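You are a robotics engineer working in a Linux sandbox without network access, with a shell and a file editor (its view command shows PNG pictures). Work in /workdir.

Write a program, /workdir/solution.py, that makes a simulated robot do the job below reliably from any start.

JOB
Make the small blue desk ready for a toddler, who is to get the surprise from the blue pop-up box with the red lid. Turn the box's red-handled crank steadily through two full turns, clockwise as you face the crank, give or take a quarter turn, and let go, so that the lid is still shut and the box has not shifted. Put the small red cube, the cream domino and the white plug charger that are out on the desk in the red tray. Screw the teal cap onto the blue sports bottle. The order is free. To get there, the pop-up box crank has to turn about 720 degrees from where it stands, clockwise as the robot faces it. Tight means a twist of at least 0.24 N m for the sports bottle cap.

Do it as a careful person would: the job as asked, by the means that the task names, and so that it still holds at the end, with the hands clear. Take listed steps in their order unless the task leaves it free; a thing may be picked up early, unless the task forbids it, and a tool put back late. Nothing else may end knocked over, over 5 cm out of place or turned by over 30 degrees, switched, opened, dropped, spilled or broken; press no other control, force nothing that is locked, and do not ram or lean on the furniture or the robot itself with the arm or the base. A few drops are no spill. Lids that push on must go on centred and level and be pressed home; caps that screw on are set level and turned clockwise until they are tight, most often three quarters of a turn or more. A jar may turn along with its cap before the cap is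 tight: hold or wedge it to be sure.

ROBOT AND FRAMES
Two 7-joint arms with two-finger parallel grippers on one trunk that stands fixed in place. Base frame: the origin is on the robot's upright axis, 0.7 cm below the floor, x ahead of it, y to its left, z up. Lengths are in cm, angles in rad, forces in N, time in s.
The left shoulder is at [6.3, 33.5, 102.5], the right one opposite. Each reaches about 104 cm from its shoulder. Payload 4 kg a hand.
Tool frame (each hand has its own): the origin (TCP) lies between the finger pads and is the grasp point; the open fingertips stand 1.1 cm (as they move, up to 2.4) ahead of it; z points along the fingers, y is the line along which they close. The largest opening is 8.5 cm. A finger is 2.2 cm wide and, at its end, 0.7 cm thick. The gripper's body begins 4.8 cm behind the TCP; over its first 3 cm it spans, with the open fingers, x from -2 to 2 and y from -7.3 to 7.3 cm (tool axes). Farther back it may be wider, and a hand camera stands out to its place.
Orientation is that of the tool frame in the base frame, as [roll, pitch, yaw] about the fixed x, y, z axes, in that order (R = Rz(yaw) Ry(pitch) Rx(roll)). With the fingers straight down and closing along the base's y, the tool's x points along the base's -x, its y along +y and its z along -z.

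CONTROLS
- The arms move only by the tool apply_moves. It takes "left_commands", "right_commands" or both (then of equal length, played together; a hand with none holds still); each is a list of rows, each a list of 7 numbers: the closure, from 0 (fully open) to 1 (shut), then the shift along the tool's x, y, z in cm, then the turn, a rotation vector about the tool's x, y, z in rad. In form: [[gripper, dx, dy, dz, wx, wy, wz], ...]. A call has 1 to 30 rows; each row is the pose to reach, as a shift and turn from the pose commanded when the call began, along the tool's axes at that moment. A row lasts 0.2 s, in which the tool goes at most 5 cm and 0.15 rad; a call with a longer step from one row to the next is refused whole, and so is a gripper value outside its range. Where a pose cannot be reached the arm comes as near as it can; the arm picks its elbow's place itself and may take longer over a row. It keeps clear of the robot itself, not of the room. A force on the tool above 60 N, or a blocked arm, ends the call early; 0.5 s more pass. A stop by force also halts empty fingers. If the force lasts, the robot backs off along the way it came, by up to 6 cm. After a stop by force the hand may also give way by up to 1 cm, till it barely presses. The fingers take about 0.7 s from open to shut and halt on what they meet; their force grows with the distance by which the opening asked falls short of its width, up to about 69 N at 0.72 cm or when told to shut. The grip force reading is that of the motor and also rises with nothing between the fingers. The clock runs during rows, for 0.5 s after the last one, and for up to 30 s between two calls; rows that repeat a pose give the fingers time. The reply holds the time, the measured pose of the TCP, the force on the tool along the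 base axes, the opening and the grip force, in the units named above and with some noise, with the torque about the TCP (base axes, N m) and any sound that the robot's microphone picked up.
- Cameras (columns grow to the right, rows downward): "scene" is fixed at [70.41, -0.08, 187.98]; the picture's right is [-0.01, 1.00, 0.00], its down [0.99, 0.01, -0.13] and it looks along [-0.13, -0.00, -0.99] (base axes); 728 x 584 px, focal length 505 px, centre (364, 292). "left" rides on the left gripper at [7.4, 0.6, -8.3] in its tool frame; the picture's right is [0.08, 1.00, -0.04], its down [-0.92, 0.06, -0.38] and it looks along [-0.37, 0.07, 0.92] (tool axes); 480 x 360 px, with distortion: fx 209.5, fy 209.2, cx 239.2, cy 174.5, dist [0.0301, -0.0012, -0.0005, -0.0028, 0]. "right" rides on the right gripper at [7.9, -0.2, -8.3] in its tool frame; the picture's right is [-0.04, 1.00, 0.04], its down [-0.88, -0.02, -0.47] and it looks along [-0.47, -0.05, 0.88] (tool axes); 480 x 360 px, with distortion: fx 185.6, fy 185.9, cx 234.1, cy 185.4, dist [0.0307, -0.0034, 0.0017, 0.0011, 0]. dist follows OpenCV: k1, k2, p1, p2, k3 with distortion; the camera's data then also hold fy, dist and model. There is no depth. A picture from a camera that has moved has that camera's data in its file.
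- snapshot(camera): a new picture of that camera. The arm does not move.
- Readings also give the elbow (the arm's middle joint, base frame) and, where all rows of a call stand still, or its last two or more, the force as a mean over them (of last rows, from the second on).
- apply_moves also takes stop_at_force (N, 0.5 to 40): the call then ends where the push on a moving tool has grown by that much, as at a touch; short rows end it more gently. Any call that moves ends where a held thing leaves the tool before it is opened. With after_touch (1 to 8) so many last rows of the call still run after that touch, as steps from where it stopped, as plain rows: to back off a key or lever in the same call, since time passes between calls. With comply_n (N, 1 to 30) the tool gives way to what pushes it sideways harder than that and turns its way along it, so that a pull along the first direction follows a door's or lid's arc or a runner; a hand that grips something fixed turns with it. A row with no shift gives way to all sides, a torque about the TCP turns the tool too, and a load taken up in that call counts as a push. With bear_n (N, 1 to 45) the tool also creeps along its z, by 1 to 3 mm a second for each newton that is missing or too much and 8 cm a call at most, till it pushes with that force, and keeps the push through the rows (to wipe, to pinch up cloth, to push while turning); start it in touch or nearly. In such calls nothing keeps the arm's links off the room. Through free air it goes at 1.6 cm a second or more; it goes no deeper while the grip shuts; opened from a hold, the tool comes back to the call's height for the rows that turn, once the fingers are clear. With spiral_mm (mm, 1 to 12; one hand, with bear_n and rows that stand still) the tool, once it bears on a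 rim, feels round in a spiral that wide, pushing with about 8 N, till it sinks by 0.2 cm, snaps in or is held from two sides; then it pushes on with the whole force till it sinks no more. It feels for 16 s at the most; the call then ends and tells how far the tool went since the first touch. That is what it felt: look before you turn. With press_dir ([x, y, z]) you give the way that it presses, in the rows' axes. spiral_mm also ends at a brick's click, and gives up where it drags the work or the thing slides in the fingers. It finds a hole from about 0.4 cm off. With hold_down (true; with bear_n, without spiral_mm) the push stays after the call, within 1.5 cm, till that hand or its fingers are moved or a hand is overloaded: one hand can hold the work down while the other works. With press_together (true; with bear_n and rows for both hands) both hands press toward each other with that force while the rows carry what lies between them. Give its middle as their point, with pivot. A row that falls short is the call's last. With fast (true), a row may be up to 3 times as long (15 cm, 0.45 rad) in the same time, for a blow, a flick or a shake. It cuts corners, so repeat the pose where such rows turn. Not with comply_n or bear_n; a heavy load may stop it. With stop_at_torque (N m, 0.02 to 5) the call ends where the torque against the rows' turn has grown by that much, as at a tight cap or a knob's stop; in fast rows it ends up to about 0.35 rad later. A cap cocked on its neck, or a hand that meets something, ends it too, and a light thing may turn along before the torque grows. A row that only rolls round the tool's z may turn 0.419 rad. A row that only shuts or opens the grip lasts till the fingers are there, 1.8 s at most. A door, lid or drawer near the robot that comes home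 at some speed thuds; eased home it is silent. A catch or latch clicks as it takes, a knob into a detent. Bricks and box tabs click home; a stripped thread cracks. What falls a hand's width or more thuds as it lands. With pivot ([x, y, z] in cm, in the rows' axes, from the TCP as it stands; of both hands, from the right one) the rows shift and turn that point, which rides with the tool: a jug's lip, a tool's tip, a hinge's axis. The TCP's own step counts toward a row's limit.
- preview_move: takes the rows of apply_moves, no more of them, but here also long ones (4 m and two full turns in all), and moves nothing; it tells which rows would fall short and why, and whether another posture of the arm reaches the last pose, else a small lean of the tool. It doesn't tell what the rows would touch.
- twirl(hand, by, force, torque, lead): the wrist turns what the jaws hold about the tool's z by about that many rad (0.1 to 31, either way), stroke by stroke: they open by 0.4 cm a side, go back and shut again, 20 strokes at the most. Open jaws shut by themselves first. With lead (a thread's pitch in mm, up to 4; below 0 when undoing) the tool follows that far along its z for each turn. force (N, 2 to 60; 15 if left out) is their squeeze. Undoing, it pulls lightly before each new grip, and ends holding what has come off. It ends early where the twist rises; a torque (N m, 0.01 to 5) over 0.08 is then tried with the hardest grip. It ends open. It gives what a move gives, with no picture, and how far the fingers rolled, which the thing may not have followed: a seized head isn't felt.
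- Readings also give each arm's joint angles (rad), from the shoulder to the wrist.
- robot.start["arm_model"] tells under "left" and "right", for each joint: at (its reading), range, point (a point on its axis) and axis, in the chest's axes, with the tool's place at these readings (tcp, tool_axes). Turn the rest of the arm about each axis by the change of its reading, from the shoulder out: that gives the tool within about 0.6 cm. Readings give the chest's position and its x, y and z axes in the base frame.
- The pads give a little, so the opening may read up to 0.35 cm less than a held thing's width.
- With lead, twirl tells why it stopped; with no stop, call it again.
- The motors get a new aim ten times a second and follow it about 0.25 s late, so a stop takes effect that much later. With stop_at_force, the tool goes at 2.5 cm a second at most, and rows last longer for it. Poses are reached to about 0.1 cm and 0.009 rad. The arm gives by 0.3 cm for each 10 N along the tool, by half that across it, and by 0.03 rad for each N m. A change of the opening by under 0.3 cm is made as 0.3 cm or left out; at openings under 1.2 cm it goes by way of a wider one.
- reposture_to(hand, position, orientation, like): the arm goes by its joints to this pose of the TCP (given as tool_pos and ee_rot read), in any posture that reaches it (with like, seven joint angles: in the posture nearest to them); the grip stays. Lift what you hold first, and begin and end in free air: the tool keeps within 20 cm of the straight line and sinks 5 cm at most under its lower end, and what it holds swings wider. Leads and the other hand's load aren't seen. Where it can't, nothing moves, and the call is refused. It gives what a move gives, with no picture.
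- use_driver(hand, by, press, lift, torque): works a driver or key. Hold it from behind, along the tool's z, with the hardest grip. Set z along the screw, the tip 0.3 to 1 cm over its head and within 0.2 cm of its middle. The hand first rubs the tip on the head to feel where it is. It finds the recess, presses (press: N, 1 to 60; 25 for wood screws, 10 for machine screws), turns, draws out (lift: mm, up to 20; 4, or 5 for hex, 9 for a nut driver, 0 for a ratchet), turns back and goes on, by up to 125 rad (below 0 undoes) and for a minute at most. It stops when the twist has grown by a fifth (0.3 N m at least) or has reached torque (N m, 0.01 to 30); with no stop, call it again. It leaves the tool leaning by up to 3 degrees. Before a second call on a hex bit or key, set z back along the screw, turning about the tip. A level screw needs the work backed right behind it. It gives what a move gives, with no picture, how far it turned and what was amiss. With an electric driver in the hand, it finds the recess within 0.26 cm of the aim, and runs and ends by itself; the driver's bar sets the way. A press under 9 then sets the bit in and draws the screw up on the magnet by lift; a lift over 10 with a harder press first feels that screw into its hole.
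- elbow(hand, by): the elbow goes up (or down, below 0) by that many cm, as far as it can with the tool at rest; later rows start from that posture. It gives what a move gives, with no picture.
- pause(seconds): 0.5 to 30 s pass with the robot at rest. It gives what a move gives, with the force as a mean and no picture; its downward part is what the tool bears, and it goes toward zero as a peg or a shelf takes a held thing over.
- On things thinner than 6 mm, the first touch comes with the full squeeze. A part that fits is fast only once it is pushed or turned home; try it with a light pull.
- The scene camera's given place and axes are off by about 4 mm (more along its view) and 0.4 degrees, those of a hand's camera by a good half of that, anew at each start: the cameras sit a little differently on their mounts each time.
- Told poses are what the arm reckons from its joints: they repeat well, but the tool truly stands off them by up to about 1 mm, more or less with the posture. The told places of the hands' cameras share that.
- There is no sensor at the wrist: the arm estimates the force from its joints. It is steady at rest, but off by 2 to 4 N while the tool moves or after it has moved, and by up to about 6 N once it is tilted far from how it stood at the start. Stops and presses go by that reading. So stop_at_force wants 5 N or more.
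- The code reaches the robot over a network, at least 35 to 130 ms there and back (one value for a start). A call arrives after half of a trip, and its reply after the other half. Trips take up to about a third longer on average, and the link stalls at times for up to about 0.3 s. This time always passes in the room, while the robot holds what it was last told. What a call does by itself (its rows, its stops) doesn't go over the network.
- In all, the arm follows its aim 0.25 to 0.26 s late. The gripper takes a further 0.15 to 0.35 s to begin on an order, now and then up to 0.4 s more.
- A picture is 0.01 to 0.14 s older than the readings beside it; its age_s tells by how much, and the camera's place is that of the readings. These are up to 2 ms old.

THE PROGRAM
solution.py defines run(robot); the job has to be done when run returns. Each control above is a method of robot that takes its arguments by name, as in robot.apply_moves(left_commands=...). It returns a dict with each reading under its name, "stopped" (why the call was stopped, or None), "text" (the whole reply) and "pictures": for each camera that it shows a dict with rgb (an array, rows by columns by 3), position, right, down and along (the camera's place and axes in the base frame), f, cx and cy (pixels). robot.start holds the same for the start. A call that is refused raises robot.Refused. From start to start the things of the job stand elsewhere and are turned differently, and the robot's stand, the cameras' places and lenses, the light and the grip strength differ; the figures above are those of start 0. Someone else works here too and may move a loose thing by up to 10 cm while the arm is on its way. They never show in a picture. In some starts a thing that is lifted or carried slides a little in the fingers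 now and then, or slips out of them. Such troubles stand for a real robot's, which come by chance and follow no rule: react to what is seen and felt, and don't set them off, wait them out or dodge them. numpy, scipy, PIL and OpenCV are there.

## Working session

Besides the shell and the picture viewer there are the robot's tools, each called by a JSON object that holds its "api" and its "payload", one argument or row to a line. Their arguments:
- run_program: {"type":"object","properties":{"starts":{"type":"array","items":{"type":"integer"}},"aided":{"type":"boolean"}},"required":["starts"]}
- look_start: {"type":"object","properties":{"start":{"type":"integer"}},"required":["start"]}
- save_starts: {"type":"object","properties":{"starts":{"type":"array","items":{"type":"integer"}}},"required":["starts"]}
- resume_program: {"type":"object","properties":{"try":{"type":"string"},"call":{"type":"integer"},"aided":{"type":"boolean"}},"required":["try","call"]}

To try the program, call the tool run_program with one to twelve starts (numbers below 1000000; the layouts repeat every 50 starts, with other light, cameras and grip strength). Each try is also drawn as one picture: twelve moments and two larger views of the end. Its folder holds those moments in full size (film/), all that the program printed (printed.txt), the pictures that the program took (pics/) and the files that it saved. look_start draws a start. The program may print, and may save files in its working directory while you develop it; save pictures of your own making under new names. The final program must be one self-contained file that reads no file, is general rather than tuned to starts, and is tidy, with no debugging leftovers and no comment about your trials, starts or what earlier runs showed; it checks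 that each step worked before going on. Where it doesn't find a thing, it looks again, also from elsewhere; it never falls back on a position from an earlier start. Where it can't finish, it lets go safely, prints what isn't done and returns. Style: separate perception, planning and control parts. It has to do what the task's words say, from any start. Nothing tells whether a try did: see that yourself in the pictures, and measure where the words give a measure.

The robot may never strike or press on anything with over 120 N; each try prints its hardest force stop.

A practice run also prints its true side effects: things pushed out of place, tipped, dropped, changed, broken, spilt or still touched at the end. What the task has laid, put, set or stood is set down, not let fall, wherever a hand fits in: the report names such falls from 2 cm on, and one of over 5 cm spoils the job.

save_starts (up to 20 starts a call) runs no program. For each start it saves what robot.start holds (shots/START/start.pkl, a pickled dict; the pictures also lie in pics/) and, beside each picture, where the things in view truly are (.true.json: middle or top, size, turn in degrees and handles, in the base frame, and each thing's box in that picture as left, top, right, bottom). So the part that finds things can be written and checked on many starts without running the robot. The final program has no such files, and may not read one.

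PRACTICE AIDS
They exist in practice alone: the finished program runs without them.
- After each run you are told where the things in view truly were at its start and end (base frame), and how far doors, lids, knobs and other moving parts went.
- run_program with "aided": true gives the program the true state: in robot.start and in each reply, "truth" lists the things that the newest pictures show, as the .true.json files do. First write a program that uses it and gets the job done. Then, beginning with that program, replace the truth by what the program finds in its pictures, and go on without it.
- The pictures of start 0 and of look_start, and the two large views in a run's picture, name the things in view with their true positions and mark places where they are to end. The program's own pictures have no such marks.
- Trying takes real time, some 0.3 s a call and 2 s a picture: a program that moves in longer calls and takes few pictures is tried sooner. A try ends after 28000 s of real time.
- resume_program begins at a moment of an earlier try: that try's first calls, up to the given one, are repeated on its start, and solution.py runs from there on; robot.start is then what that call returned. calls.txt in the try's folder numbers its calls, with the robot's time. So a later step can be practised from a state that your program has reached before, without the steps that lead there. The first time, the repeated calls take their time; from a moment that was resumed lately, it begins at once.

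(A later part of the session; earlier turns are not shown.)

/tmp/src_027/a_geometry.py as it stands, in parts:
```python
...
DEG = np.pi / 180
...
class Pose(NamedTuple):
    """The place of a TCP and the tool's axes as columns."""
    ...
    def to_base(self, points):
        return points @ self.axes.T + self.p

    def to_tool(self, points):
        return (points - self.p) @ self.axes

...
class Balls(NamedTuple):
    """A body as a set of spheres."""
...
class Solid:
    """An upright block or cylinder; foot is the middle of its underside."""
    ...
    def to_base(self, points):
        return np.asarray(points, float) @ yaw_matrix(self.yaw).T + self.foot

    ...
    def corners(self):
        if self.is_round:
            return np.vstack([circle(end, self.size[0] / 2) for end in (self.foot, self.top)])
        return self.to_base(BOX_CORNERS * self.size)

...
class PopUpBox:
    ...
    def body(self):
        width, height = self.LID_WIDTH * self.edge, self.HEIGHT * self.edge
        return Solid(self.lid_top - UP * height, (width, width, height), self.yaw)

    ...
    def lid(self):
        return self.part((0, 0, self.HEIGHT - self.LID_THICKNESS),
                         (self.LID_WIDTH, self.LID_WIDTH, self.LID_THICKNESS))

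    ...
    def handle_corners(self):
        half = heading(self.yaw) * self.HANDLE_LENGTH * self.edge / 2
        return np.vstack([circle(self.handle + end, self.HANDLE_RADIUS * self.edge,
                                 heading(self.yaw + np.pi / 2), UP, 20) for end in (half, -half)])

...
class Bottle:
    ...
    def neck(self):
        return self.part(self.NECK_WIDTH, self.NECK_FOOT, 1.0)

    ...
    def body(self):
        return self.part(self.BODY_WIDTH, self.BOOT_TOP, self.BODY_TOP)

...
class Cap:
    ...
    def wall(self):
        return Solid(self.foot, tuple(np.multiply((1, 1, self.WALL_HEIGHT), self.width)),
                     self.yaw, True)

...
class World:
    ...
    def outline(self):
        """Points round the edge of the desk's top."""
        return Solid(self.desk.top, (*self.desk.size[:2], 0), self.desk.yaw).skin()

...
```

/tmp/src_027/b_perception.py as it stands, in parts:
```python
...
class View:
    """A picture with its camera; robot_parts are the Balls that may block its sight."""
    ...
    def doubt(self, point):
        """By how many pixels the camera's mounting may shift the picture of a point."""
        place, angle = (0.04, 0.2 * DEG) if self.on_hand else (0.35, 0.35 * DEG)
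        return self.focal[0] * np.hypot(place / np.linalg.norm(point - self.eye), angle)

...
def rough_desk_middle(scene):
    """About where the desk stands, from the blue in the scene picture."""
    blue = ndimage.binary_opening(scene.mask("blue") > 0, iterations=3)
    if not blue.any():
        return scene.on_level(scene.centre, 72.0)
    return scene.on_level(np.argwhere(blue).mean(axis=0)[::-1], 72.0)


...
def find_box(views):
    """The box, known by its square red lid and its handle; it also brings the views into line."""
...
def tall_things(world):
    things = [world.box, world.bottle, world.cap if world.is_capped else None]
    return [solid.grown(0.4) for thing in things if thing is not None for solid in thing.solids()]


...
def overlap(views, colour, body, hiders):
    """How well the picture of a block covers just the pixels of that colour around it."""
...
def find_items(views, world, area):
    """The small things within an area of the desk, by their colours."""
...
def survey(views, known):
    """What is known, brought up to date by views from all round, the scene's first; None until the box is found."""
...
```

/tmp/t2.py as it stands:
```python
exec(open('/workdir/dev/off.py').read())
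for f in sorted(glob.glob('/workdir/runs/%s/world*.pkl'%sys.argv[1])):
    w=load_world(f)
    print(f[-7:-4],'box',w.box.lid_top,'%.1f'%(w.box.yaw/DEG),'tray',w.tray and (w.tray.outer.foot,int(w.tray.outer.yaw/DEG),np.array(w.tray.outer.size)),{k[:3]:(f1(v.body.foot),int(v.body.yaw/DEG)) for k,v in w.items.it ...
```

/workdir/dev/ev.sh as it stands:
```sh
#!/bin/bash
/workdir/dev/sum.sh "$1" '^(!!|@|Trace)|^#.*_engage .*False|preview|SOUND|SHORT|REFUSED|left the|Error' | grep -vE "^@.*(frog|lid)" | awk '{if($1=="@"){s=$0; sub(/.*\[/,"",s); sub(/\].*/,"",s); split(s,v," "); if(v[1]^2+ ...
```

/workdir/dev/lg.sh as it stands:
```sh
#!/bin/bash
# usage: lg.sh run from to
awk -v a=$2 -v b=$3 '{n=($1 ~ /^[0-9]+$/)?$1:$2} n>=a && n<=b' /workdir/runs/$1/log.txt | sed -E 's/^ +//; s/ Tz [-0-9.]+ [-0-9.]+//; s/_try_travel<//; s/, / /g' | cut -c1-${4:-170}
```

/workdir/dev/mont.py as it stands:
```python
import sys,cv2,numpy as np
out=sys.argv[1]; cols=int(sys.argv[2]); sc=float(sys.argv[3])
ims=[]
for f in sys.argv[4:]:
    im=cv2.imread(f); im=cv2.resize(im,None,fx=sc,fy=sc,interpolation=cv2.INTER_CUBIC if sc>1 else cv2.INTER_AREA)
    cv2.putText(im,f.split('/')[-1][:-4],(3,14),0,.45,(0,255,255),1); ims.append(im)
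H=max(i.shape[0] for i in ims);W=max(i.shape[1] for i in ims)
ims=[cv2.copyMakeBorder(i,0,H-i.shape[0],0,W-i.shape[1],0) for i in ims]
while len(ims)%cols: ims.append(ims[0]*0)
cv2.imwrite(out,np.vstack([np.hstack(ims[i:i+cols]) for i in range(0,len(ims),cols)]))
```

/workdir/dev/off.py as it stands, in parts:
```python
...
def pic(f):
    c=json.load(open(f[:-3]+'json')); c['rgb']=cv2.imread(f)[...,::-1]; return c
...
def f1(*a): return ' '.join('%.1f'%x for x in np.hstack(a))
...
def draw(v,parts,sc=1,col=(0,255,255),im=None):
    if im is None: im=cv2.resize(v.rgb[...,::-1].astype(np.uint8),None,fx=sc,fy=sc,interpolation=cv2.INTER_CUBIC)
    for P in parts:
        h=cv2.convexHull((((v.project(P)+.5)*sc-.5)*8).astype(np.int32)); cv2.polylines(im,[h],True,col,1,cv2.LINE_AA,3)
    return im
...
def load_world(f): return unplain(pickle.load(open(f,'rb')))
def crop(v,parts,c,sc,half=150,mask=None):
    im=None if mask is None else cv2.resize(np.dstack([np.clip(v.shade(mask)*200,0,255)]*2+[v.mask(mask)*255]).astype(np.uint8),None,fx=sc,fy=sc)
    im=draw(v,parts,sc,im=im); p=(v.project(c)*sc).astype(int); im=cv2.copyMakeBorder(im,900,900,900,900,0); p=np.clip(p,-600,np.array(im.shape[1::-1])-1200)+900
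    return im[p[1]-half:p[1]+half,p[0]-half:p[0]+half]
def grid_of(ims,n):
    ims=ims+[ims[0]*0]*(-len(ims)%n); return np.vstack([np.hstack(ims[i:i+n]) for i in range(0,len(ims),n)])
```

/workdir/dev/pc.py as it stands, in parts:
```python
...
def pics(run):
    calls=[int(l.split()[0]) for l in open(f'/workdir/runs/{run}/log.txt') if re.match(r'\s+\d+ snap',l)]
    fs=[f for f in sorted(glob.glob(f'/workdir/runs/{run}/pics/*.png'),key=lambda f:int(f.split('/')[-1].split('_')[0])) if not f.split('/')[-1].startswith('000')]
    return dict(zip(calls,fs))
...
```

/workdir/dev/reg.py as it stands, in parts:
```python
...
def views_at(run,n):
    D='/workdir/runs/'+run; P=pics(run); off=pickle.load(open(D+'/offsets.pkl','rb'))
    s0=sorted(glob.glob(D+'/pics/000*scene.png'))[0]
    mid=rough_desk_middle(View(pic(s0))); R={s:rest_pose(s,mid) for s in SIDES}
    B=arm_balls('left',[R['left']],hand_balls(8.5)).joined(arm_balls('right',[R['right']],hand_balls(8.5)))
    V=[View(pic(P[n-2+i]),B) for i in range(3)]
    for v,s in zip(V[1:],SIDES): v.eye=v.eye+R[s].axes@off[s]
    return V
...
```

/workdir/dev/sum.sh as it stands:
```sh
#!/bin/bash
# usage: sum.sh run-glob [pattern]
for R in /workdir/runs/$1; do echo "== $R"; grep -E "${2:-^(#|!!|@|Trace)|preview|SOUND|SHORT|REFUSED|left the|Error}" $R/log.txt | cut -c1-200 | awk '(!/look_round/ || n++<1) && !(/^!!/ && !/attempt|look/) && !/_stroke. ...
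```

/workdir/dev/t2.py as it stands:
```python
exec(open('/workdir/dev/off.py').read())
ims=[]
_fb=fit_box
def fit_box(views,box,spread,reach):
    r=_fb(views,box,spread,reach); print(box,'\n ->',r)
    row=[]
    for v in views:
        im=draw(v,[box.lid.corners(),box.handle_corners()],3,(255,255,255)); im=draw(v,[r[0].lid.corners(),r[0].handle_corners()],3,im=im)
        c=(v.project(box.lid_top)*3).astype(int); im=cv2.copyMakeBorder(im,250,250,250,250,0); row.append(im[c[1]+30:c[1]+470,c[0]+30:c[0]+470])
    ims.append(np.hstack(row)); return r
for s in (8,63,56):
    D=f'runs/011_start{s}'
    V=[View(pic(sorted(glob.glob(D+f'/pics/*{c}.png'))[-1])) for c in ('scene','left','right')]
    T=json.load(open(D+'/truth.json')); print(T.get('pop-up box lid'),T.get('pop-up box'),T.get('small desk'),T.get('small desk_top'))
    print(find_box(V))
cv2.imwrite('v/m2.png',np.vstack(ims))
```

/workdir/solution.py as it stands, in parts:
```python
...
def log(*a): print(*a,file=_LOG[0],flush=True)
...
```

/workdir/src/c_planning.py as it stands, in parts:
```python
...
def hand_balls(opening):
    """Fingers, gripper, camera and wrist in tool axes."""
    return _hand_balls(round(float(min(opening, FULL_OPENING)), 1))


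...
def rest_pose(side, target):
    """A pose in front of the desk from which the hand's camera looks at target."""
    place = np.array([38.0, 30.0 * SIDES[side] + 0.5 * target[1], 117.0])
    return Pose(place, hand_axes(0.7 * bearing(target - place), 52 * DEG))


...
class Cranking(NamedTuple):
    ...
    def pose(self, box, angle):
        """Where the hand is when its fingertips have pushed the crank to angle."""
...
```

```bash
cd /workdir && dev/ev.sh '028_*'; for s in 118 150 166; do python3 /tmp/t2.py 028_start$s | head -6 | cut -c1-250; done; dev/lg.sh 028_start150 5 50 130
```

```text
== /workdir/runs/028_start110
== /workdir/runs/028_start111
!! 102 attempt the bottle slid in the fingers
== /workdir/runs/028_start112
    83 reposture_to REFUSED it found no way there; nothing moved
== /workdir/runs/028_start114
!! 99 attempt the bottle slid in the fingers
== /workdir/runs/028_start115
    65 L move<_try_travel<travel<_set_down t 119.0 [65.17, 20.31, 81.8] F [-0.8, 1.0, 0.9] Tz -0.06 0.01 w 0.0 39.4 J 0.2 0.8 0.0 1.5 -0.1 0.6 0.4 E 1
!! 65 attempt the left hand lost what it held
== /workdir/runs/028_start117
== /workdir/runs/028_start118
!! 13 attempt there is no way for the hands to do it
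!! 55 attempt there is no way for the hands to do it
    295 preview left hand would fall short: row 1 (row 1: the arm would meet the robot's body; short by 8.3 cm and 0.0 rad; another posture of the arm
== /workdir/runs/028_start150
!! 12 attempt the domino isn't where it was
!! 26 attempt the domino isn't where it was
!! 44 attempt the domino isn't where it was
== /workdir/runs/028_start166
!! 12 attempt the domino isn't where it was
005 box [ 53.11 -33.45  90.29] -7.1 tray (array([48.7 , -9.7 , 76.07]), 124, array([19.47, 11.17,  2.63])) {'cub': ('70.7 -23.4 76.1', 139), 'cha': ('55.2 9.6 76.1', 45)}
016 box [ 53.12 -33.42  90.34] -6.9 tray (array([48.71, -9.69, 76.07]), 124, array([19.47, 11.18,  2.63])) {'cub': ('70.8 -23.4 76.1', 139), 'cha': ('54.1 8.3 76.1', 403), 'dom': ('66.0 -8.3 76.1', 135)}
047 box [ 53.13 -33.43  90.26] -7.0 tray (array([48.76, -9.58, 75.69]), 124, array([19.5 , 11.19,  2.68])) {'cub': ('70.9 -23.4 75.7', 139), 'cha': ('55.3 9.7 75.7', 45), 'dom': ('51.5 -13.4 76.1', 214)}
058 box [ 53.13 -33.44  90.28] -7.0 tray (array([48.78, -9.65, 75.69]), 124, array([19.51, 11.21,  2.67])) {'cub': ('70.9 -23.4 75.7', 139), 'cha': ('55.3 9.7 75.7', 45), 'dom': ('51.7 -13.3 76.1', 215)}
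086 box [ 53.12 -33.44  90.27] -7.0 tray (array([48.75, -9.61, 75.69]), 125, array([19.52, 11.24,  2.66])) {'cub': ('70.9 -23.4 75.7', 139), 'cha': ('45.2 -6.4 76.1', 393), 'dom': ('51.7 -13.3 76.1', 215)}
111 box [ 53.13 -33.44  90.25] -7.1 tray (array([48.76, -9.58, 75.69]), 124, array([19.51, 11.21,  2.66])) {'cub': ('48.2 -9.6 76.1', 20), 'cha': ('45.1 -6.3 76.1', 36), 'dom': ('51.7 -13.3 76.1', 215)}
005 box [60.39 -1.02 90.74] -0.0 tray (array([59.9 , 28.83, 76.41]), 151, array([19.71, 11.47,  2.72])) {'cha': ('57.1 42.2 76.4', 317), 'cub': ('69.4 8.6 76.4', 130), 'dom': ('68.1 36.6 76.4', 174)}
019 box [60.37 -1.03 90.73] 0.0 tray (array([59.68, 28.95, 76.41]), 151, array([19.1 , 11.5 ,  2.72])) {'cha': ('57.1 42.2 76.4', 318), 'cub': ('69.4 8.6 76.4', 39), 'dom': ('73.8 32.8 76.4', 353)}
034 box [60.38 -1.03 90.72] -0.0 tray (array([59.86, 28.84, 76.41]), 151, array([19.69, 11.48,  2.69])) {'cha': ('57.1 42.2 76.4', 318), 'cub': ('69.4 8.6 76.4', 39), 'dom': ('73.8 32.8 76.4', 353)}
051 box [60.37 -1.04 90.73] -0.0 tray (array([59.67, 28.94, 76.41]), 151, array([19.12, 11.49,  2.72])) {'cha': ('57.1 42.2 76.4', 318), 'cub': ('69.4 8.5 76.4', 39), 'dom': ('73.8 32.8 76.4', 174)}
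078 box [60.37 -1.03 90.73] -0.0 tray (array([59.6 , 28.99, 76.41]), 151, array([19.04, 11.5 ,  2.74])) {'cha': ('55.3 30.2 76.8', 420), 'cub': ('69.4 8.6 76.4', 40), 'dom': ('73.8 32.8 76.4', 353)}
106 box [60.36 -1.01 90.71] 0.0 tray (array([59.59, 28.95, 76.41]), 151, array([19.05, 11.47,  2.71])) {'cha': ('55.3 30.1 76.8', 60), 'cub': ('64.5 26.2 76.8', 59), 'dom': ('73.8 32.9 76.4', 174)}
005 box [59.18 -9.58 80.19] 2.8 tray (array([60.92, 12.22, 67.62]), 135, array([16.22,  9.27,  2.39])) {'cha': ('59.1 1.9 67.6', 284), 'dom': ('54.5 23.2 67.6', 14), 'cub': ('78.0 5.8 67.6', 214)}
019 box [59.17 -9.56 80.21] 2.9 tray (array([60.93, 12.26, 67.62]), 135, array([16.23,  9.27,  2.39])) {'cha': ('59.1 1.9 67.6', 284), 'dom': ('61.0 23.5 67.6', 14), 'cub': ('78.0 5.9 67.6', 125)}
047 box [59.16 -9.55 80.23] 2.8 tray (array([60.98, 12.29, 67.29]), 135, array([16.27,  9.3 ,  2.4 ])) {'cha': ('59.2 2.0 67.3', 284), 'dom': ('58.2 15.1 67.7', 45), 'cub': ('78.2 5.9 67.3', 125)}
072 box [59.16 -9.52 80.26] 2.8 tray (array([61.01, 12.28, 67.29]), 135, array([16.27,  9.29,  2.39])) {'cha': ('64.4 10.5 67.7', 224), 'dom': ('58.2 15.1 67.7', 45), 'cub': ('78.2 5.9 67.3', 123)}
098 box [59.13 -9.53 80.26] 2.7 tray (array([60.97, 12.21, 67.29]), 135, array([16.28,  9.29,  2.36])) {'cha': ('64.4 10.5 67.7', 224), 'dom': ('58.2 15.1 67.7', 45), 'cub': ('60.7 12.7 67.7', 40)}
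242 box [59.15 -9.56 80.26] 2.8 tray (array([61.04, 12.2 , 67.29]), 135, array([16.27,  9.29,  2.36])) {'cha': ('64.5 10.5 67.7', 224), 'dom': ('58.2 15.1 67.7', 45), 'cub': ('60.8 12.7 67.7', 40)}
5 snap right view<look_round<stand_back<first_survey
# 5 look_round 4.8s ['charger' 'cube' 'domino'] tray True bottle True cap True capped False missing 0
# 5 look_from_elsewhere 0.0s missing set() cha 57.1 42.2 76.4 cub 69.4 8.6 76.4 dom 68.1 36.6 76.4
6 L open_to<_approach<_transfer t 16.9 [38.0 34.25 117.02] F [1.3 0.7 0.5] w 4.64 0.1  
7 L _try_reposture<reposture<travel<_approach<_t t 22.3 [44.97 26.79 118.46] F [2.3 1.9 -1.5] w 4.64 0.1 J 0.1 0.2 -0.0 1.2 0.0 1.
9 L move<travel<_approach t 26.2 [68.13 36.78 86.9] F [1.8 0.4 -1.2] w 4.64 0.2 J -0.0 0.9 0.0 1.0 -0.0 1.2 0.2 E 128 
10 snap left view<_approach<_transfer
11 L move<_pick<_transfer t 27.8 [67.64 36.55 81.26] F [-0.6 0.2 0.3] w 4.64 0.1  
12 snap left view<_follow<_pick
!! 12 _follow the domino isn't where it was
!! 12 _pick the domino isn't where it was
!! 12 attempt the domino isn't where it was
14 L move<rest<stand_back t 32.0 [45.01 26.84 118.44] F [-0.4 0.3 -0.7] w 4.64 0.1 J 0.2 0.2 0.0 1.2 0.0 1.8 -0.1 E 143 
15 L _try_reposture<reposture<rest<stand_back t 37.5 [38.0 34.22 116.95] F [0.1 -0.8 0.1] w 4.64 0.1 J -0.8 -0.4 0.0 2.1 -0.9 1.3 
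16 L open_to<rest<stand_back t 38.9 [38.02 34.22 116.94] F [0.3 -0.4 0.1] w 8.51 0.1  
17 snap scene view<look_round<stand_back
18 snap left view<look_round<stand_back
19 snap right view<look_round<stand_back
# 19 look_round 4.1s ['charger' 'cube' 'domino'] tray True bottle True cap True capped False missing 0
20 L open_to<_approach<_transfer t 45.5 [38.02 34.22 116.95] F [0.3 -0.3 0.0] w 4.64 0.0  
21 L _try_reposture<reposture<travel<_approach<_t t 51.7 [45.01 26.78 118.41] F [0.6 0.9 -2.6] w 4.64 0.0 J 0.1 0.2 -0.0 1.2 0.0 1
23 L move<travel<_approach t 55.0 [73.86 32.97 87.03] F [0.5 0.0 -1.5] w 4.64 0.1 J 0.0 1.1 0.0 0.7 -0.0 1.4 0.1 E 122 
24 snap left view<_approach<_transfer
25 L move<_pick<_transfer t 56.6 [73.05 32.84 81.22] F [-1.1 1.2 -0.5] w 4.64 0.1  
26 snap left view<_follow<_pick
!! 26 _follow the domino isn't where it was
!! 26 _pick the domino isn't where it was
!! 26 attempt the domino isn't where it was
27 L move<rest<stand_back t 58.3 [72.98 32.86 87.24] F [0.5 0.7 -1.8] w 4.64 0.1  
29 L move<rest<stand_back t 61.6 [45.12 26.78 118.47] F [1.1 1.2 -2.1] w 4.64 0.1 J 0.2 0.2 -0.0 1.2 0.0 1.7 -0.1 E 143 
30 L _try_reposture<reposture<rest<stand_back t 67.0 [37.98 34.28 116.97] F [0.6 0.1 -0.6] w 4.64 0.1 J -0.8 -0.4 0.0 2.1 -0.9 1.3
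31 L open_to<rest<stand_back t 68.6 [37.98 34.27 116.98] F [0.6 0.0 -0.7] w 8.51 0.0  
32 snap scene view<look_round<stand_back
33 snap left view<look_round<stand_back
34 snap right view<look_round<stand_back
# 34 look_round 4.2s ['charger' 'cube' 'domino'] tray True bottle True cap True capped False missing 0
35 L open_to<_approach<_transfer t 75.7 [37.98 34.27 116.98] F [0.6 0.0 -0.6] w 3.67 0.1  
36 L _try_reposture<reposture<travel<_approach<_t t 81.1 [44.98 26.84 118.46] F [-1.5 1.7 -0.6] w 3.67 0.1 J 0.1 0.2 -0.0 1.2 0.0 
38 L move<travel<_approach t 84.4 [73.73 32.95 86.83] F [1.2 1.8 -0.5] w 3.67 0.1 J 0.0 1.1 0.0 0.7 -0.0 1.4 0.1 E 123 
39 snap left view<_approach<_transfer
41 L move<travel<_approach t 87.1 [72.95 32.84 86.92] F [1.9 1.6 -0.7] w 3.67 0.1 J 0.0 1.0 0.0 0.7 -0.0 1.4 0.1 E 124 
42 snap left view<_approach<_transfer
43 L move<_pick<_transfer t 88.7 [73.11 32.81 81.23] F [0.3 1.8 -1.5] w 3.67 0.1  
44 snap left view<_follow<_pick
!! 44 _follow the domino isn't where it was
!! 44 _pick the domino isn't where it was
!! 44 attempt the domino isn't where it was
46 L move<rest<stand_back t 92.4 [44.87 26.78 118.38] F [0.2 -0.1 -1.7] w 3.67 0.2 J 0.2 0.2 0.0 1.2 0.0 1.8 -0.1 E 143 
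47 L _try_reposture<reposture<rest<stand_back t 97.8 [37.96 34.31 117.0] F [0.2 -0.5 -1.3] w 3.67 0.1 J -0.8 -0.4 0.1 2.1 -0.9 1.3
48 L open_to<rest<stand_back t 99.4 [37.98 34.29 117.03] F [0.0 -0.5 -1.5] w 8.48 0.2  
49 snap scene view<look_round<stand_back
50 snap left view<look_round<stand_back
```

```bash
cd /workdir && cat dev/reg.py; cat dev/pc.py; grep -E "look_from|look_round" runs/028_start118/log.txt | head; python3 dev/mont.py v/m1.png 3 1.1 $(python3 dev/pc.py 028_start150 24 26 44) $(python3 dev/pc.py 028_start118 4 5 10)
```

```text
# survey regression over the look_rounds of aided runs: python3 dev/reg.py glob [threshold]
exec(open('/workdir/dev/off.py').read()); sys.path.append('/workdir/dev'); from pc import pics
from multiprocessing import Pool
def views_at(run,n):
    D='/workdir/runs/'+run; P=pics(run); off=pickle.load(open(D+'/offsets.pkl','rb'))
    s0=sorted(glob.glob(D+'/pics/000*scene.png'))[0]
    mid=rough_desk_middle(View(pic(s0))); R={s:rest_pose(s,mid) for s in SIDES}
    B=arm_balls('left',[R['left']],hand_balls(8.5)).joined(arm_balls('right',[R['right']],hand_balls(8.5)))
    V=[View(pic(P[n-2+i]),B) for i in range(3)]
    for v,s in zip(V[1:],SIDES): v.eye=v.eye+R[s].axes@off[s]
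    return V
def one(f):
    run=f.split('/')[-2]; n=int(f[-7:-4]); first=sorted(glob.glob(os.path.dirname(f)+'/world*.pkl'))[0]
    T=json.load(open(f.replace('world','truth')[:-3]+'json'))
    if not T: return None
    w=survey(views_at(run,n),None if f==first else load_world(first))
    return f'{run} {n} {"C" if w.is_capped else "-"} '+errors(w,T)
if __name__=='__main__':
    fs=sorted(glob.glob('/workdir/runs/'+sys.argv[1]+'/world*.pkl'))
    for r in Pool(2).imap(one,fs):
        if r: print(r,flush=True)
import sys,glob,re
def pics(run):
    calls=[int(l.split()[0]) for l in open(f'/workdir/runs/{run}/log.txt') if re.match(r'\s+\d+ snap',l)]
    fs=[f for f in sorted(glob.glob(f'/workdir/runs/{run}/pics/*.png'),key=lambda f:int(f.split('/')[-1].split('_')[0])) if not f.split('/')[-1].startswith('000')]
    return dict(zip(calls,fs))
if __name__=='__main__':
    p=pics(sys.argv[1]); print(*[p[int(c)] for c in sys.argv[2:]])
    3 snap scene view<look_round<stand_back<first_survey
    4 snap left view<look_round<stand_back<first_survey
    5 snap right view<look_round<stand_back<first_survey
# 5 look_round 5.8s ['cube', 'charger'] tray True bottle True cap True capped False missing {'domino'}
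    6 snap scene view<look_from_elsewhere<first_survey<run
    7 R _try_reposture<reposture<travel<look_from_el t 24.4 [45.0, -53.28, 118.04] F [-1.1, 0.0, -0.9] Tz -0.25 0.16 w 8.53 0.0 J -0.7 0.0 -0.2 1.5 -0.1 1.2 0.2 E 144 
    9 R move<_try_travel<travel<look_from_elsewhere t 26.3 [51.87, -49.95, 113.15] F [0.3, 1.7, -1.1] Tz -0.39 0.12 w 8.53 0.0 J -0.6 0.1 -0.3 1.6 0.0 1.0 -0.0 E 144 
    10 snap right view<look_from_elsewhere<first_survey<run
    12 R move<_try_travel<rest<look_from_elsewhere t 31.4 [45.08, -53.26, 118.06] F [0.6, 0.6, -1.4] Tz -0.26 0.13 w 8.53 0.1 J -0.7 -0.0 -0.2 1.5 -0.1 1.2 0.2 E 144 
    13 R _try_reposture<reposture<rest<look_from_else t 36.5 [38.03, -44.02, 117.0] F [-1.5, 0.9, 0.2] Tz -0.22 0.21 w 8.53 0.2 J -1.1 -0.2 0.0 2.0 -0.9 1.3 1.7 E 143 
```

View /workdir/v/m1.png

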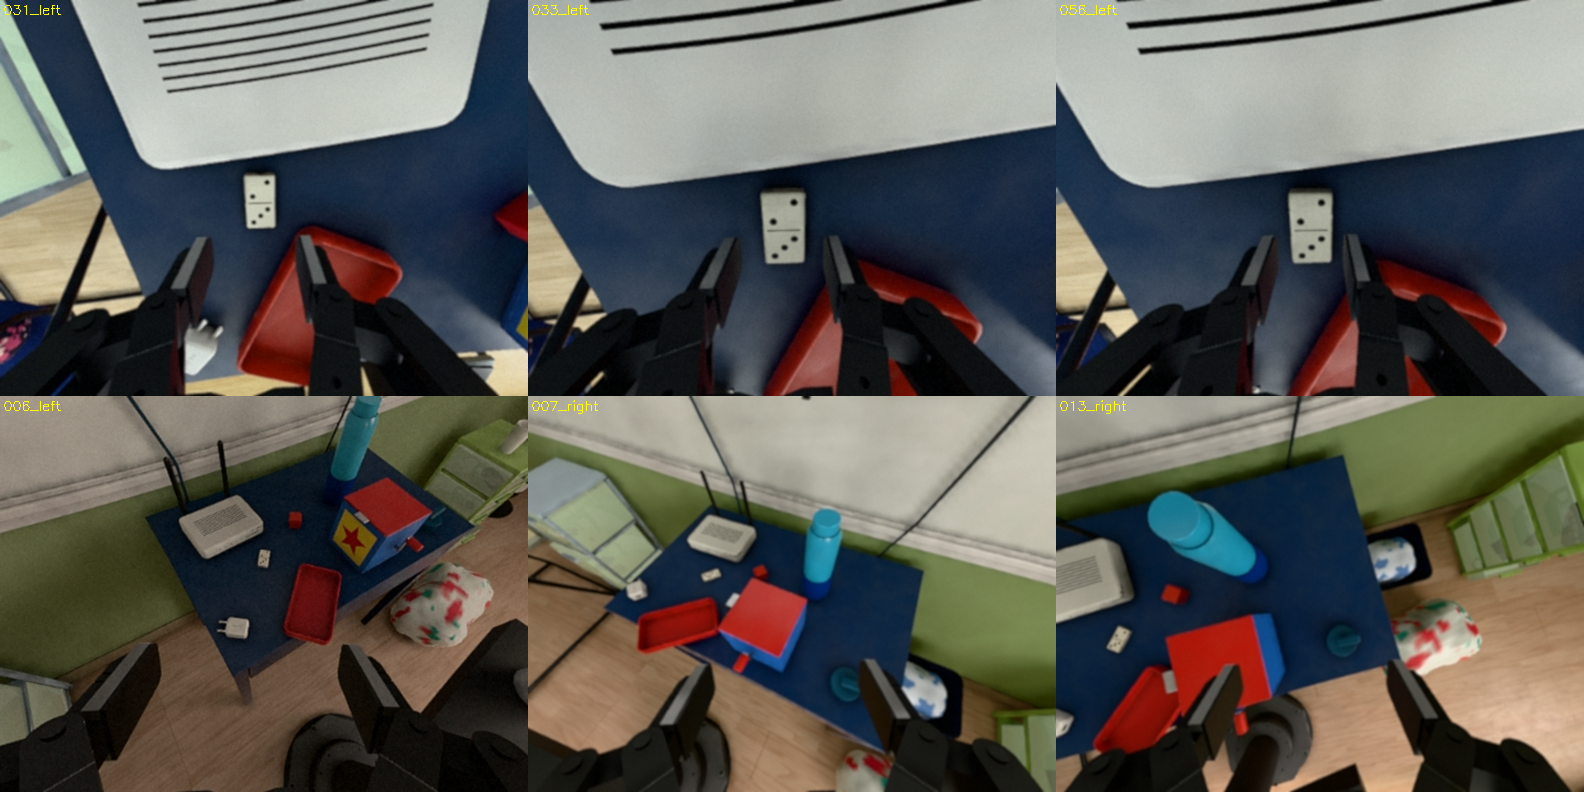

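```bash
cd /workdir && cat > dev/vw.py <<'E'
# view of a hand camera at a logged call, with the own hand blanked out
exec(open('/workdir/dev/reg.py').read().split("def one")[0])
import re
def hand_view(run,n,w):
    D='/workdir/runs/'+run; f=pics(run)[n]; side='left' if 'left' in f else 'right'; off=pickle.load(open(D+'/offsets.pkl','rb'))
    p=pic(f); v=View(p)
    # tool pose from the camera's pose at the first survey
    first=int(sorted(glob.glob(D+'/world*.pkl'))[0][-7:-4]); v0=View(pic(pics(run)[first-(side=='left')]))
    mid=rough_desk_middle(View(pic(sorted(glob.glob(D+'/pics/000*scene.png'))[0]))); R=rest_pose(side,mid)
    axes=v.axes.T@v0.axes@R.axes; pose=Pose(v.eye-axes@R.to_tool(v0.eye),axes)
    op=[float(re.search(r' w ([\d.-]+)',l).group(1)) for l in open(D+'/log.txt') if re.match(r'\s+\d+ '+side[0].upper()+' ',l) and int(l.split()[0])<n][-1]
    h=hand_balls(op); v=View(p,Balls(pose.to_base(h.centres),h.radii)); v.eye=v.eye+axes@off[side]; v.desk_outline=w.outline(); v.pose=pose
    return v
E
cat > /tmp/a4.py <<'E'
exec(open('/workdir/dev/vw.py').read())
_fb=fit_block
def fit_block(views,colour,body,hiders,ss):
    b,s=_fb(views,colour,body,hiders,ss); o=overlap(views,colour,b,hiders)
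    if s>0.1 or len(views)==1: print('   ',colour,f1(b.foot),'|',f1(b.size),'yaw %d'%(b.yaw/DEG),'score %.2f overlap %.2f support %.2f'%(s,o,s/max(o,1e-6)),[round(overlap([v],colour,b,hiders),2) for v in views])
    return b,s
ims=[]
run='028_start150'; w=load_world(f'runs/{run}/world019.pkl'); it=w.items['domino']
v=hand_view(run,24,w); it=find_items([v],w,Solid(it.body.foot,(10,10,0)))['domino']; ims+=[crop(v,[it.body.corners()],it.body.foot,3),crop(v,[it.body.corners()],it.body.foot,3,mask='white')]
v=hand_view(run,26,w); print('follow'); b,s=fit_block([v],'white',it.body,tall_things(w),.03); ims+=[crop(v,[it.body.corners(),b.corners()],it.body.foot,3),crop(v,[b.corners()],it.body.foot,3,mask='white')]
print('118'); V=views_at('028_start118',5); w=survey(V,None); d=load_world('runs/028_start118/world016.pkl').items['domino']
ims+=[ims[0]*0]*2
for v in V: ims+=[crop(v,[d.body.corners()],d.body.foot,8),crop(v,[d.body.corners()],d.body.foot,8,mask='white')]
cv2.imwrite('v/m1.png',grid_of(ims,6))
E
python3 /tmp/a4.py | grep -v "^    red" | cut -c1-150 | tail -42
```

```text
    white 55.0 9.8 76.1 | 4.6 2.5 3.8 yaw 176 score 0.22 overlap 0.53 support 0.41 [np.float64(0.61), np.float64(0.45), np.float64(0.5)]
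    white 54.9 9.7 76.1 | 4.6 2.5 3.8 yaw 178 score 0.24 overlap 0.55 support 0.44 [np.float64(0.63), np.float64(0.48), np.float64(0.52)]
    white 54.6 10.1 76.1 | 4.0 2.6 4.8 yaw 45 score 0.28 overlap 0.60 support 0.46 [np.float64(0.76), np.float64(0.49), np.float64(0.51)]
    white 54.6 10.1 76.1 | 3.9 2.6 4.8 yaw 47 score 0.29 overlap 0.60 support 0.49 [np.float64(0.75), np.float64(0.48), np.float64(0.52)]
    white 54.8 10.4 76.1 | 3.8 2.5 4.6 yaw 80 score 0.18 overlap 0.56 support 0.32 [np.float64(0.7), np.float64(0.43), np.float64(0.5)]
    white 55.7 10.0 76.1 | 3.6 2.4 4.4 yaw 115 score 0.13 overlap 0.47 support 0.28 [np.float64(0.53), np.float64(0.38), np.float64(0.49)]
    white 54.4 9.9 76.1 | 3.7 2.4 4.5 yaw 159 score 0.19 overlap 0.58 support 0.34 [np.float64(0.66), np.float64(0.5), np.float64(0.53)]
    white 55.1 9.8 76.1 | 3.8 2.5 4.6 yaw 191 score 0.20 overlap 0.56 support 0.36 [np.float64(0.64), np.float64(0.47), np.float64(0.53)]
    white 66.0 -8.4 76.1 | 5.1 2.5 0.8 yaw 133 score 0.24 overlap 0.38 support 0.65 [np.float64(0.16), np.float64(0.78), np.float64(0.76)]
    white 66.0 -8.3 76.1 | 5.1 2.5 0.8 yaw 135 score 0.34 overlap 0.37 support 0.91 [np.float64(0.17), np.float64(0.75), np.float64(0.74)]
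    white 65.8 -7.1 76.1 | 4.9 2.5 0.8 yaw 213 score 0.16 overlap 0.39 support 0.41 [np.float64(0.38), np.float64(0.39), np.float64(0.45)]
    white 65.7 -7.0 76.1 | 4.9 2.5 0.8 yaw 220 score 0.16 overlap 0.38 support 0.41 [np.float64(0.36), np.float64(0.39), np.float64(0.47)]
    white 65.7 -7.0 76.1 | 5.0 2.5 0.8 yaw 224 score 0.14 overlap 0.39 support 0.36 [np.float64(0.37), np.float64(0.39), np.float64(0.45)]
    white 66.2 -8.3 76.1 | 5.0 2.5 0.8 yaw 291 score 0.19 overlap 0.39 support 0.49 [np.float64(0.23), np.float64(0.65), np.float64(0.68)]
    white 66.4 -7.6 76.1 | 4.9 0.8 2.4 yaw 136 score 0.17 overlap 0.38 support 0.46 [np.float64(0.43), np.float64(0.38), np.float64(0.28)]
    white 66.4 -7.6 76.1 | 4.9 0.8 2.4 yaw 136 score 0.18 overlap 0.39 support 0.47 [np.float64(0.43), np.float64(0.38), np.float64(0.29)]
    white 65.8 -7.6 76.1 | 4.9 0.8 2.5 yaw 183 score 0.12 overlap 0.36 support 0.34 [np.float64(0.32), np.float64(0.44), np.float64(0.36)]
    white 65.7 -7.2 76.1 | 4.9 0.8 2.5 yaw 196 score 0.10 overlap 0.35 support 0.30 [np.float64(0.33), np.float64(0.41), np.float64(0.33)]
    white 65.5 -6.9 76.1 | 2.4 0.8 4.9 yaw 135 score 0.14 overlap 0.34 support 0.42 [np.float64(0.39), np.float64(0.39), np.float64(0.2)]
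    white 65.6 -6.9 76.1 | 2.4 0.8 4.9 yaw 139 score 0.14 overlap 0.35 support 0.39 [np.float64(0.43), np.float64(0.33), np.float64(0.19)]
    white 64.8 -7.6 76.1 | 2.5 0.8 5.0 yaw 195 score 0.16 overlap 0.37 support 0.44 [np.float64(0.2), np.float64(0.79), np.float64(0.33)]
    white 65.2 -7.9 76.1 | 2.5 0.8 5.0 yaw 221 score 0.14 overlap 0.34 support 0.42 [np.float64(0.21), np.float64(0.68), np.float64(0.29)]
    white 65.2 -7.9 76.1 | 2.5 0.8 5.0 yaw 244 score 0.14 overlap 0.36 support 0.40 [np.float64(0.23), np.float64(0.68), np.float64(0.31)]
    white 65.5 -7.2 76.1 | 2.4 0.8 4.9 yaw 288 score 0.14 overlap 0.34 support 0.42 [np.float64(0.33), np.float64(0.46), np.float64(0.22)]
    white 65.9 -8.0 76.1 | 4.6 3.7 2.5 yaw 133 score 0.23 overlap 0.40 support 0.57 [np.float64(0.34), np.float64(0.51), np.float64(0.46)]
    white 65.9 -8.0 76.1 | 4.6 3.7 2.5 yaw 134 score 0.23 overlap 0.40 support 0.57 [np.float64(0.34), np.float64(0.51), np.float64(0.46)]
    white 66.3 -7.8 76.1 | 4.5 3.7 2.4 yaw 194 score 0.16 overlap 0.41 support 0.39 [np.float64(0.4), np.float64(0.45), np.float64(0.4)]
    white 66.0 -7.6 76.1 | 4.6 3.8 2.5 yaw 223 score 0.21 overlap 0.44 support 0.46 [np.float64(0.45), np.float64(0.47), np.float64(0.4)]
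    white 65.9 -7.6 76.1 | 4.6 3.8 2.5 yaw 225 score 0.21 overlap 0.45 support 0.48 [np.float64(0.46), np.float64(0.47), np.float64(0.4)]
    white 65.7 -8.2 76.1 | 4.3 3.5 2.4 yaw 290 score 0.16 overlap 0.36 support 0.43 [np.float64(0.27), np.float64(0.52), np.float64(0.48)]
    white 65.5 -8.3 76.1 | 4.4 2.4 3.6 yaw 132 score 0.24 overlap 0.37 support 0.66 [np.float64(0.25), np.float64(0.65), np.float64(0.46)]
    white 65.5 -8.2 76.1 | 4.4 2.4 3.6 yaw 140 score 0.24 overlap 0.37 support 0.66 [np.float64(0.25), np.float64(0.65), np.float64(0.45)]
    white 66.0 -7.6 76.1 | 4.5 2.5 3.7 yaw 181 score 0.14 overlap 0.43 support 0.32 [np.float64(0.45), np.float64(0.49), np.float64(0.31)]
    white 65.7 -7.4 76.1 | 4.6 2.5 3.8 yaw 222 score 0.17 overlap 0.41 support 0.41 [np.float64(0.4), np.float64(0.48), np.float64(0.35)]
    white 65.5 -7.2 76.1 | 4.5 2.5 3.7 yaw 266 score 0.11 overlap 0.37 support 0.29 [np.float64(0.35), np.float64(0.47), np.float64(0.32)]
    white 65.7 -7.9 76.1 | 4.4 2.4 3.6 yaw 286 score 0.13 overlap 0.39 support 0.34 [np.float64(0.34), np.float64(0.49), np.float64(0.38)]
    white 66.2 -7.2 76.1 | 3.8 2.5 4.7 yaw 133 score 0.14 overlap 0.42 support 0.33 [np.float64(0.57), np.float64(0.31), np.float64(0.23)]
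    white 65.3 -8.1 76.1 | 3.8 2.6 4.7 yaw 139 score 0.21 overlap 0.35 support 0.59 [np.float64(0.27), np.float64(0.59), np.float64(0.39)]
    white 65.7 -7.6 76.1 | 3.7 2.5 4.6 yaw 181 score 0.14 overlap 0.41 support 0.35 [np.float64(0.42), np.float64(0.49), np.float64(0.29)]
    white 65.2 -7.4 76.1 | 3.7 2.5 4.5 yaw 224 score 0.19 overlap 0.40 support 0.47 [np.float64(0.36), np.float64(0.54), np.float64(0.32)]
    white 65.1 -7.4 76.1 | 3.7 2.5 4.5 yaw 226 score 0.19 overlap 0.39 support 0.48 [np.float64(0.36), np.float64(0.54), np.float64(0.32)]
    white 65.3 -8.1 76.1 | 3.8 2.5 4.6 yaw 308 score 0.20 overlap 0.35 support 0.57 [np.float64(0.26), np.float64(0.59), np.float64(0.38)]
```

View /workdir/v/m1.png

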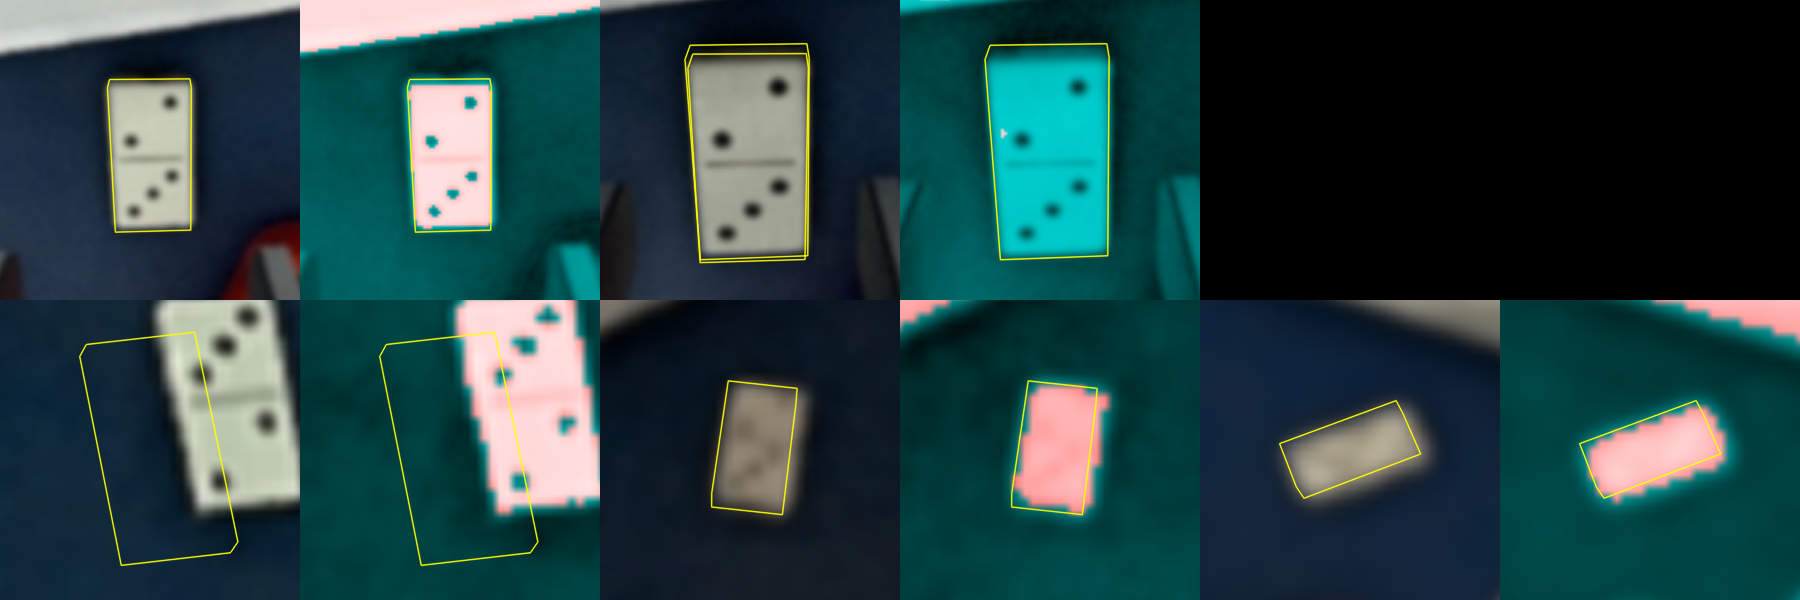

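```bash
cd /workdir && cat runs/028_start118/pics/000_scene.json; echo; cat > /tmp/a5.py <<'E'
exec(open('/workdir/dev/vw.py').read())
for run in sorted(os.listdir('runs')):
    if run[:3] in ('023','025','028'):
        V=views_at(run,5); c=[v.centre.copy() for v in V]; b=find_box(V)
        print(run,[f1(v.centre-x) for v,x in zip(V,c)],'doubt',f1([v.doubt(b.lid_top) for v in V]),V[0].on_hand,f1(V[0].eye),f1(V[0].focal),V[0].rgb.shape)
E
python3 /tmp/a5.py
```

```text
{"position": [70.9, -59.88, 209.87], "right": [0.7824, 0.6228, 0.0], "down": [0.5792, -0.7277, -0.3673], "along": [-0.2287, 0.2874, -0.9301], "f": 760.0, "cx": 364.0, "cy": 292.0, "age_s": 0.03}
023_start100 ['0.4 4.7', '-0.1 0.1', '0.1 -0.0'] doubt 5.3 0.7 0.7 False 85.1 40.5 219.7 802.3 802.3 (584, 728, 3)
023_start101 ['-0.7 -0.1', '-0.2 -0.4', '-0.0 0.4'] doubt 3.3 0.7 0.6 False 72.4 10.4 172.8 459.1 459.1 (584, 728, 3)
023_start102 ['1.3 -0.8', '-0.3 -0.2', '0.0 0.3'] doubt 3.5 0.8 0.8 False 71.9 -32.4 182.4 490.9 490.9 (584, 728, 3)
023_start103 ['-0.6 -3.3', '-0.4 -0.1', '0.4 0.2'] doubt 4.0 0.6 0.7 False 72.8 -6.1 182.2 572.4 572.4 (584, 728, 3)
023_start104 ['0.5 -4.6', '0.2 -0.2', '-0.7 0.3'] doubt 4.2 0.7 0.7 False 60.2 -7.3 188.1 600.3 600.3 (584, 728, 3)
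023_start105 ['-3.2 1.6', '0.3 0.6', '0.1 -0.4'] doubt 4.4 0.7 0.7 False 51.2 19.2 180.5 628.1 628.1 (584, 728, 3)
023_start107 ['0.1 0.3', '-0.6 -0.4', '-0.0 0.3'] doubt 4.4 0.7 0.7 False 44.8 18.1 168.6 618.0 618.0 (584, 728, 3)
023_start108 ['1.3 1.9', '-1.1 -1.1', '0.0 0.9'] doubt 3.9 0.8 0.8 False 80.2 5.7 191.1 566.7 566.7 (584, 728, 3)
025_start0 ['1.4 -4.6', '-0.2 0.4', '0.2 -0.4'] doubt 3.6 0.7 0.7 False 70.4 -0.1 188.0 505.0 505.0 (584, 728, 3)
025_start106 ['-1.6 3.0', '-0.8 -0.2', '0.5 0.0'] doubt 4.2 0.9 0.6 False 71.7 33.9 175.3 597.7 597.7 (584, 728, 3)
025_start109 ['0.6 -4.2', '-0.3 -0.2', '0.1 0.4'] doubt 3.6 0.8 0.7 False 70.2 -33.8 182.5 512.8 512.8 (584, 728, 3)
025_start113 ['1.7 1.2', '-0.2 0.2', '0.1 -0.4'] doubt 4.0 0.6 0.7 False 62.2 -6.5 190.6 572.5 572.5 (584, 728, 3)
025_start114 ['3.8 -1.5', '-0.2 0.2', '0.3 -0.3'] doubt 4.7 0.8 0.7 False 80.8 -14.3 176.6 661.2 661.2 (584, 728, 3)
025_start115 ['5.2 3.8', '-0.6 -0.5', '-0.1 0.4'] doubt 5.0 0.7 0.7 False 69.5 -20.9 218.3 744.7 744.7 (584, 728, 3)
025_start116 ['-2.9 -1.2', '0.0 0.3', '0.3 -0.2'] doubt 4.1 0.6 0.8 False 41.8 0.1 168.1 570.6 570.6 (584, 728, 3)
025_start119 ['-1.0 -1.9', '-0.7 -0.0', '0.1 0.1'] doubt 4.3 0.7 0.7 False 63.1 51.0 171.9 607.8 607.8 (584, 728, 3)
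028_start110 ['1.5 -0.6', '0.4 0.4', '0.0 -0.2'] doubt 3.5 0.7 0.8 False 66.0 -15.8 182.6 508.0 508.0 (584, 728, 3)
028_start111 ['0.6 -4.4', '-0.1 -0.0', '-0.4 0.0'] doubt 3.7 0.7 0.8 False 61.4 0.9 183.3 518.7 518.7 (584, 728, 3)
028_start112 ['-2.9 -5.0', '-0.4 -0.3', '0.9 0.4'] doubt 4.8 0.8 0.8 False 50.8 -5.5 176.8 673.5 673.5 (584, 728, 3)
028_start114 ['3.7 -1.6', '-0.2 0.2', '0.2 -0.3'] doubt 4.7 0.8 0.7 False 80.8 -14.3 176.6 661.2 661.2 (584, 728, 3)
028_start115 ['5.2 3.7', '-0.5 -0.5', '-0.1 0.4'] doubt 5.0 0.7 0.7 False 69.5 -20.9 218.3 744.7 744.7 (584, 728, 3)
028_start117 ['0.2 4.8', '-0.3 -0.4', '-0.5 0.5'] doubt 3.8 0.7 0.8 False 59.2 -10.2 178.1 544.5 544.5 (584, 728, 3)
028_start118 ['1.7 0.7', '-0.1 0.3', '-0.0 -0.2'] doubt 5.1 0.8 0.7 False 70.9 -59.9 209.9 760.0 760.0 (584, 728, 3)
028_start150 ['-1.8 -2.5', '0.4 0.5', '0.2 -0.5'] doubt 3.4 0.7 0.7 False 66.1 2.3 189.5 479.1 479.1 (584, 728, 3)
028_start166 ['2.1 1.4', '-0.2 -0.2', '-0.2 0.3'] doubt 4.3 0.7 0.8 False 55.5 10.8 167.2 593.9 593.9 (584, 728, 3)
```

```bash
cd /workdir && cat > /tmp/a6.py <<'E'
exec(open('/workdir/dev/vw.py').read())
ims=[]
for n in (5,47):
    V=views_at('028_start118',n); w=load_world('runs/028_start118/world%03d.pkl'%max(n,16))
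    ims.append(draw(V[0],[w.box.lid.corners(),w.box.handle_corners(),w.tray.outer.corners(),w.bottle.neck.corners(),w.cap.wall.corners(),w.outline()]+[i.body.corners() for i in w.items.values()],1.2))
cv2.imwrite('v/m1.png',np.hstack(ims))
E
python3 /tmp/a6.py
```

```text
(no output)
```

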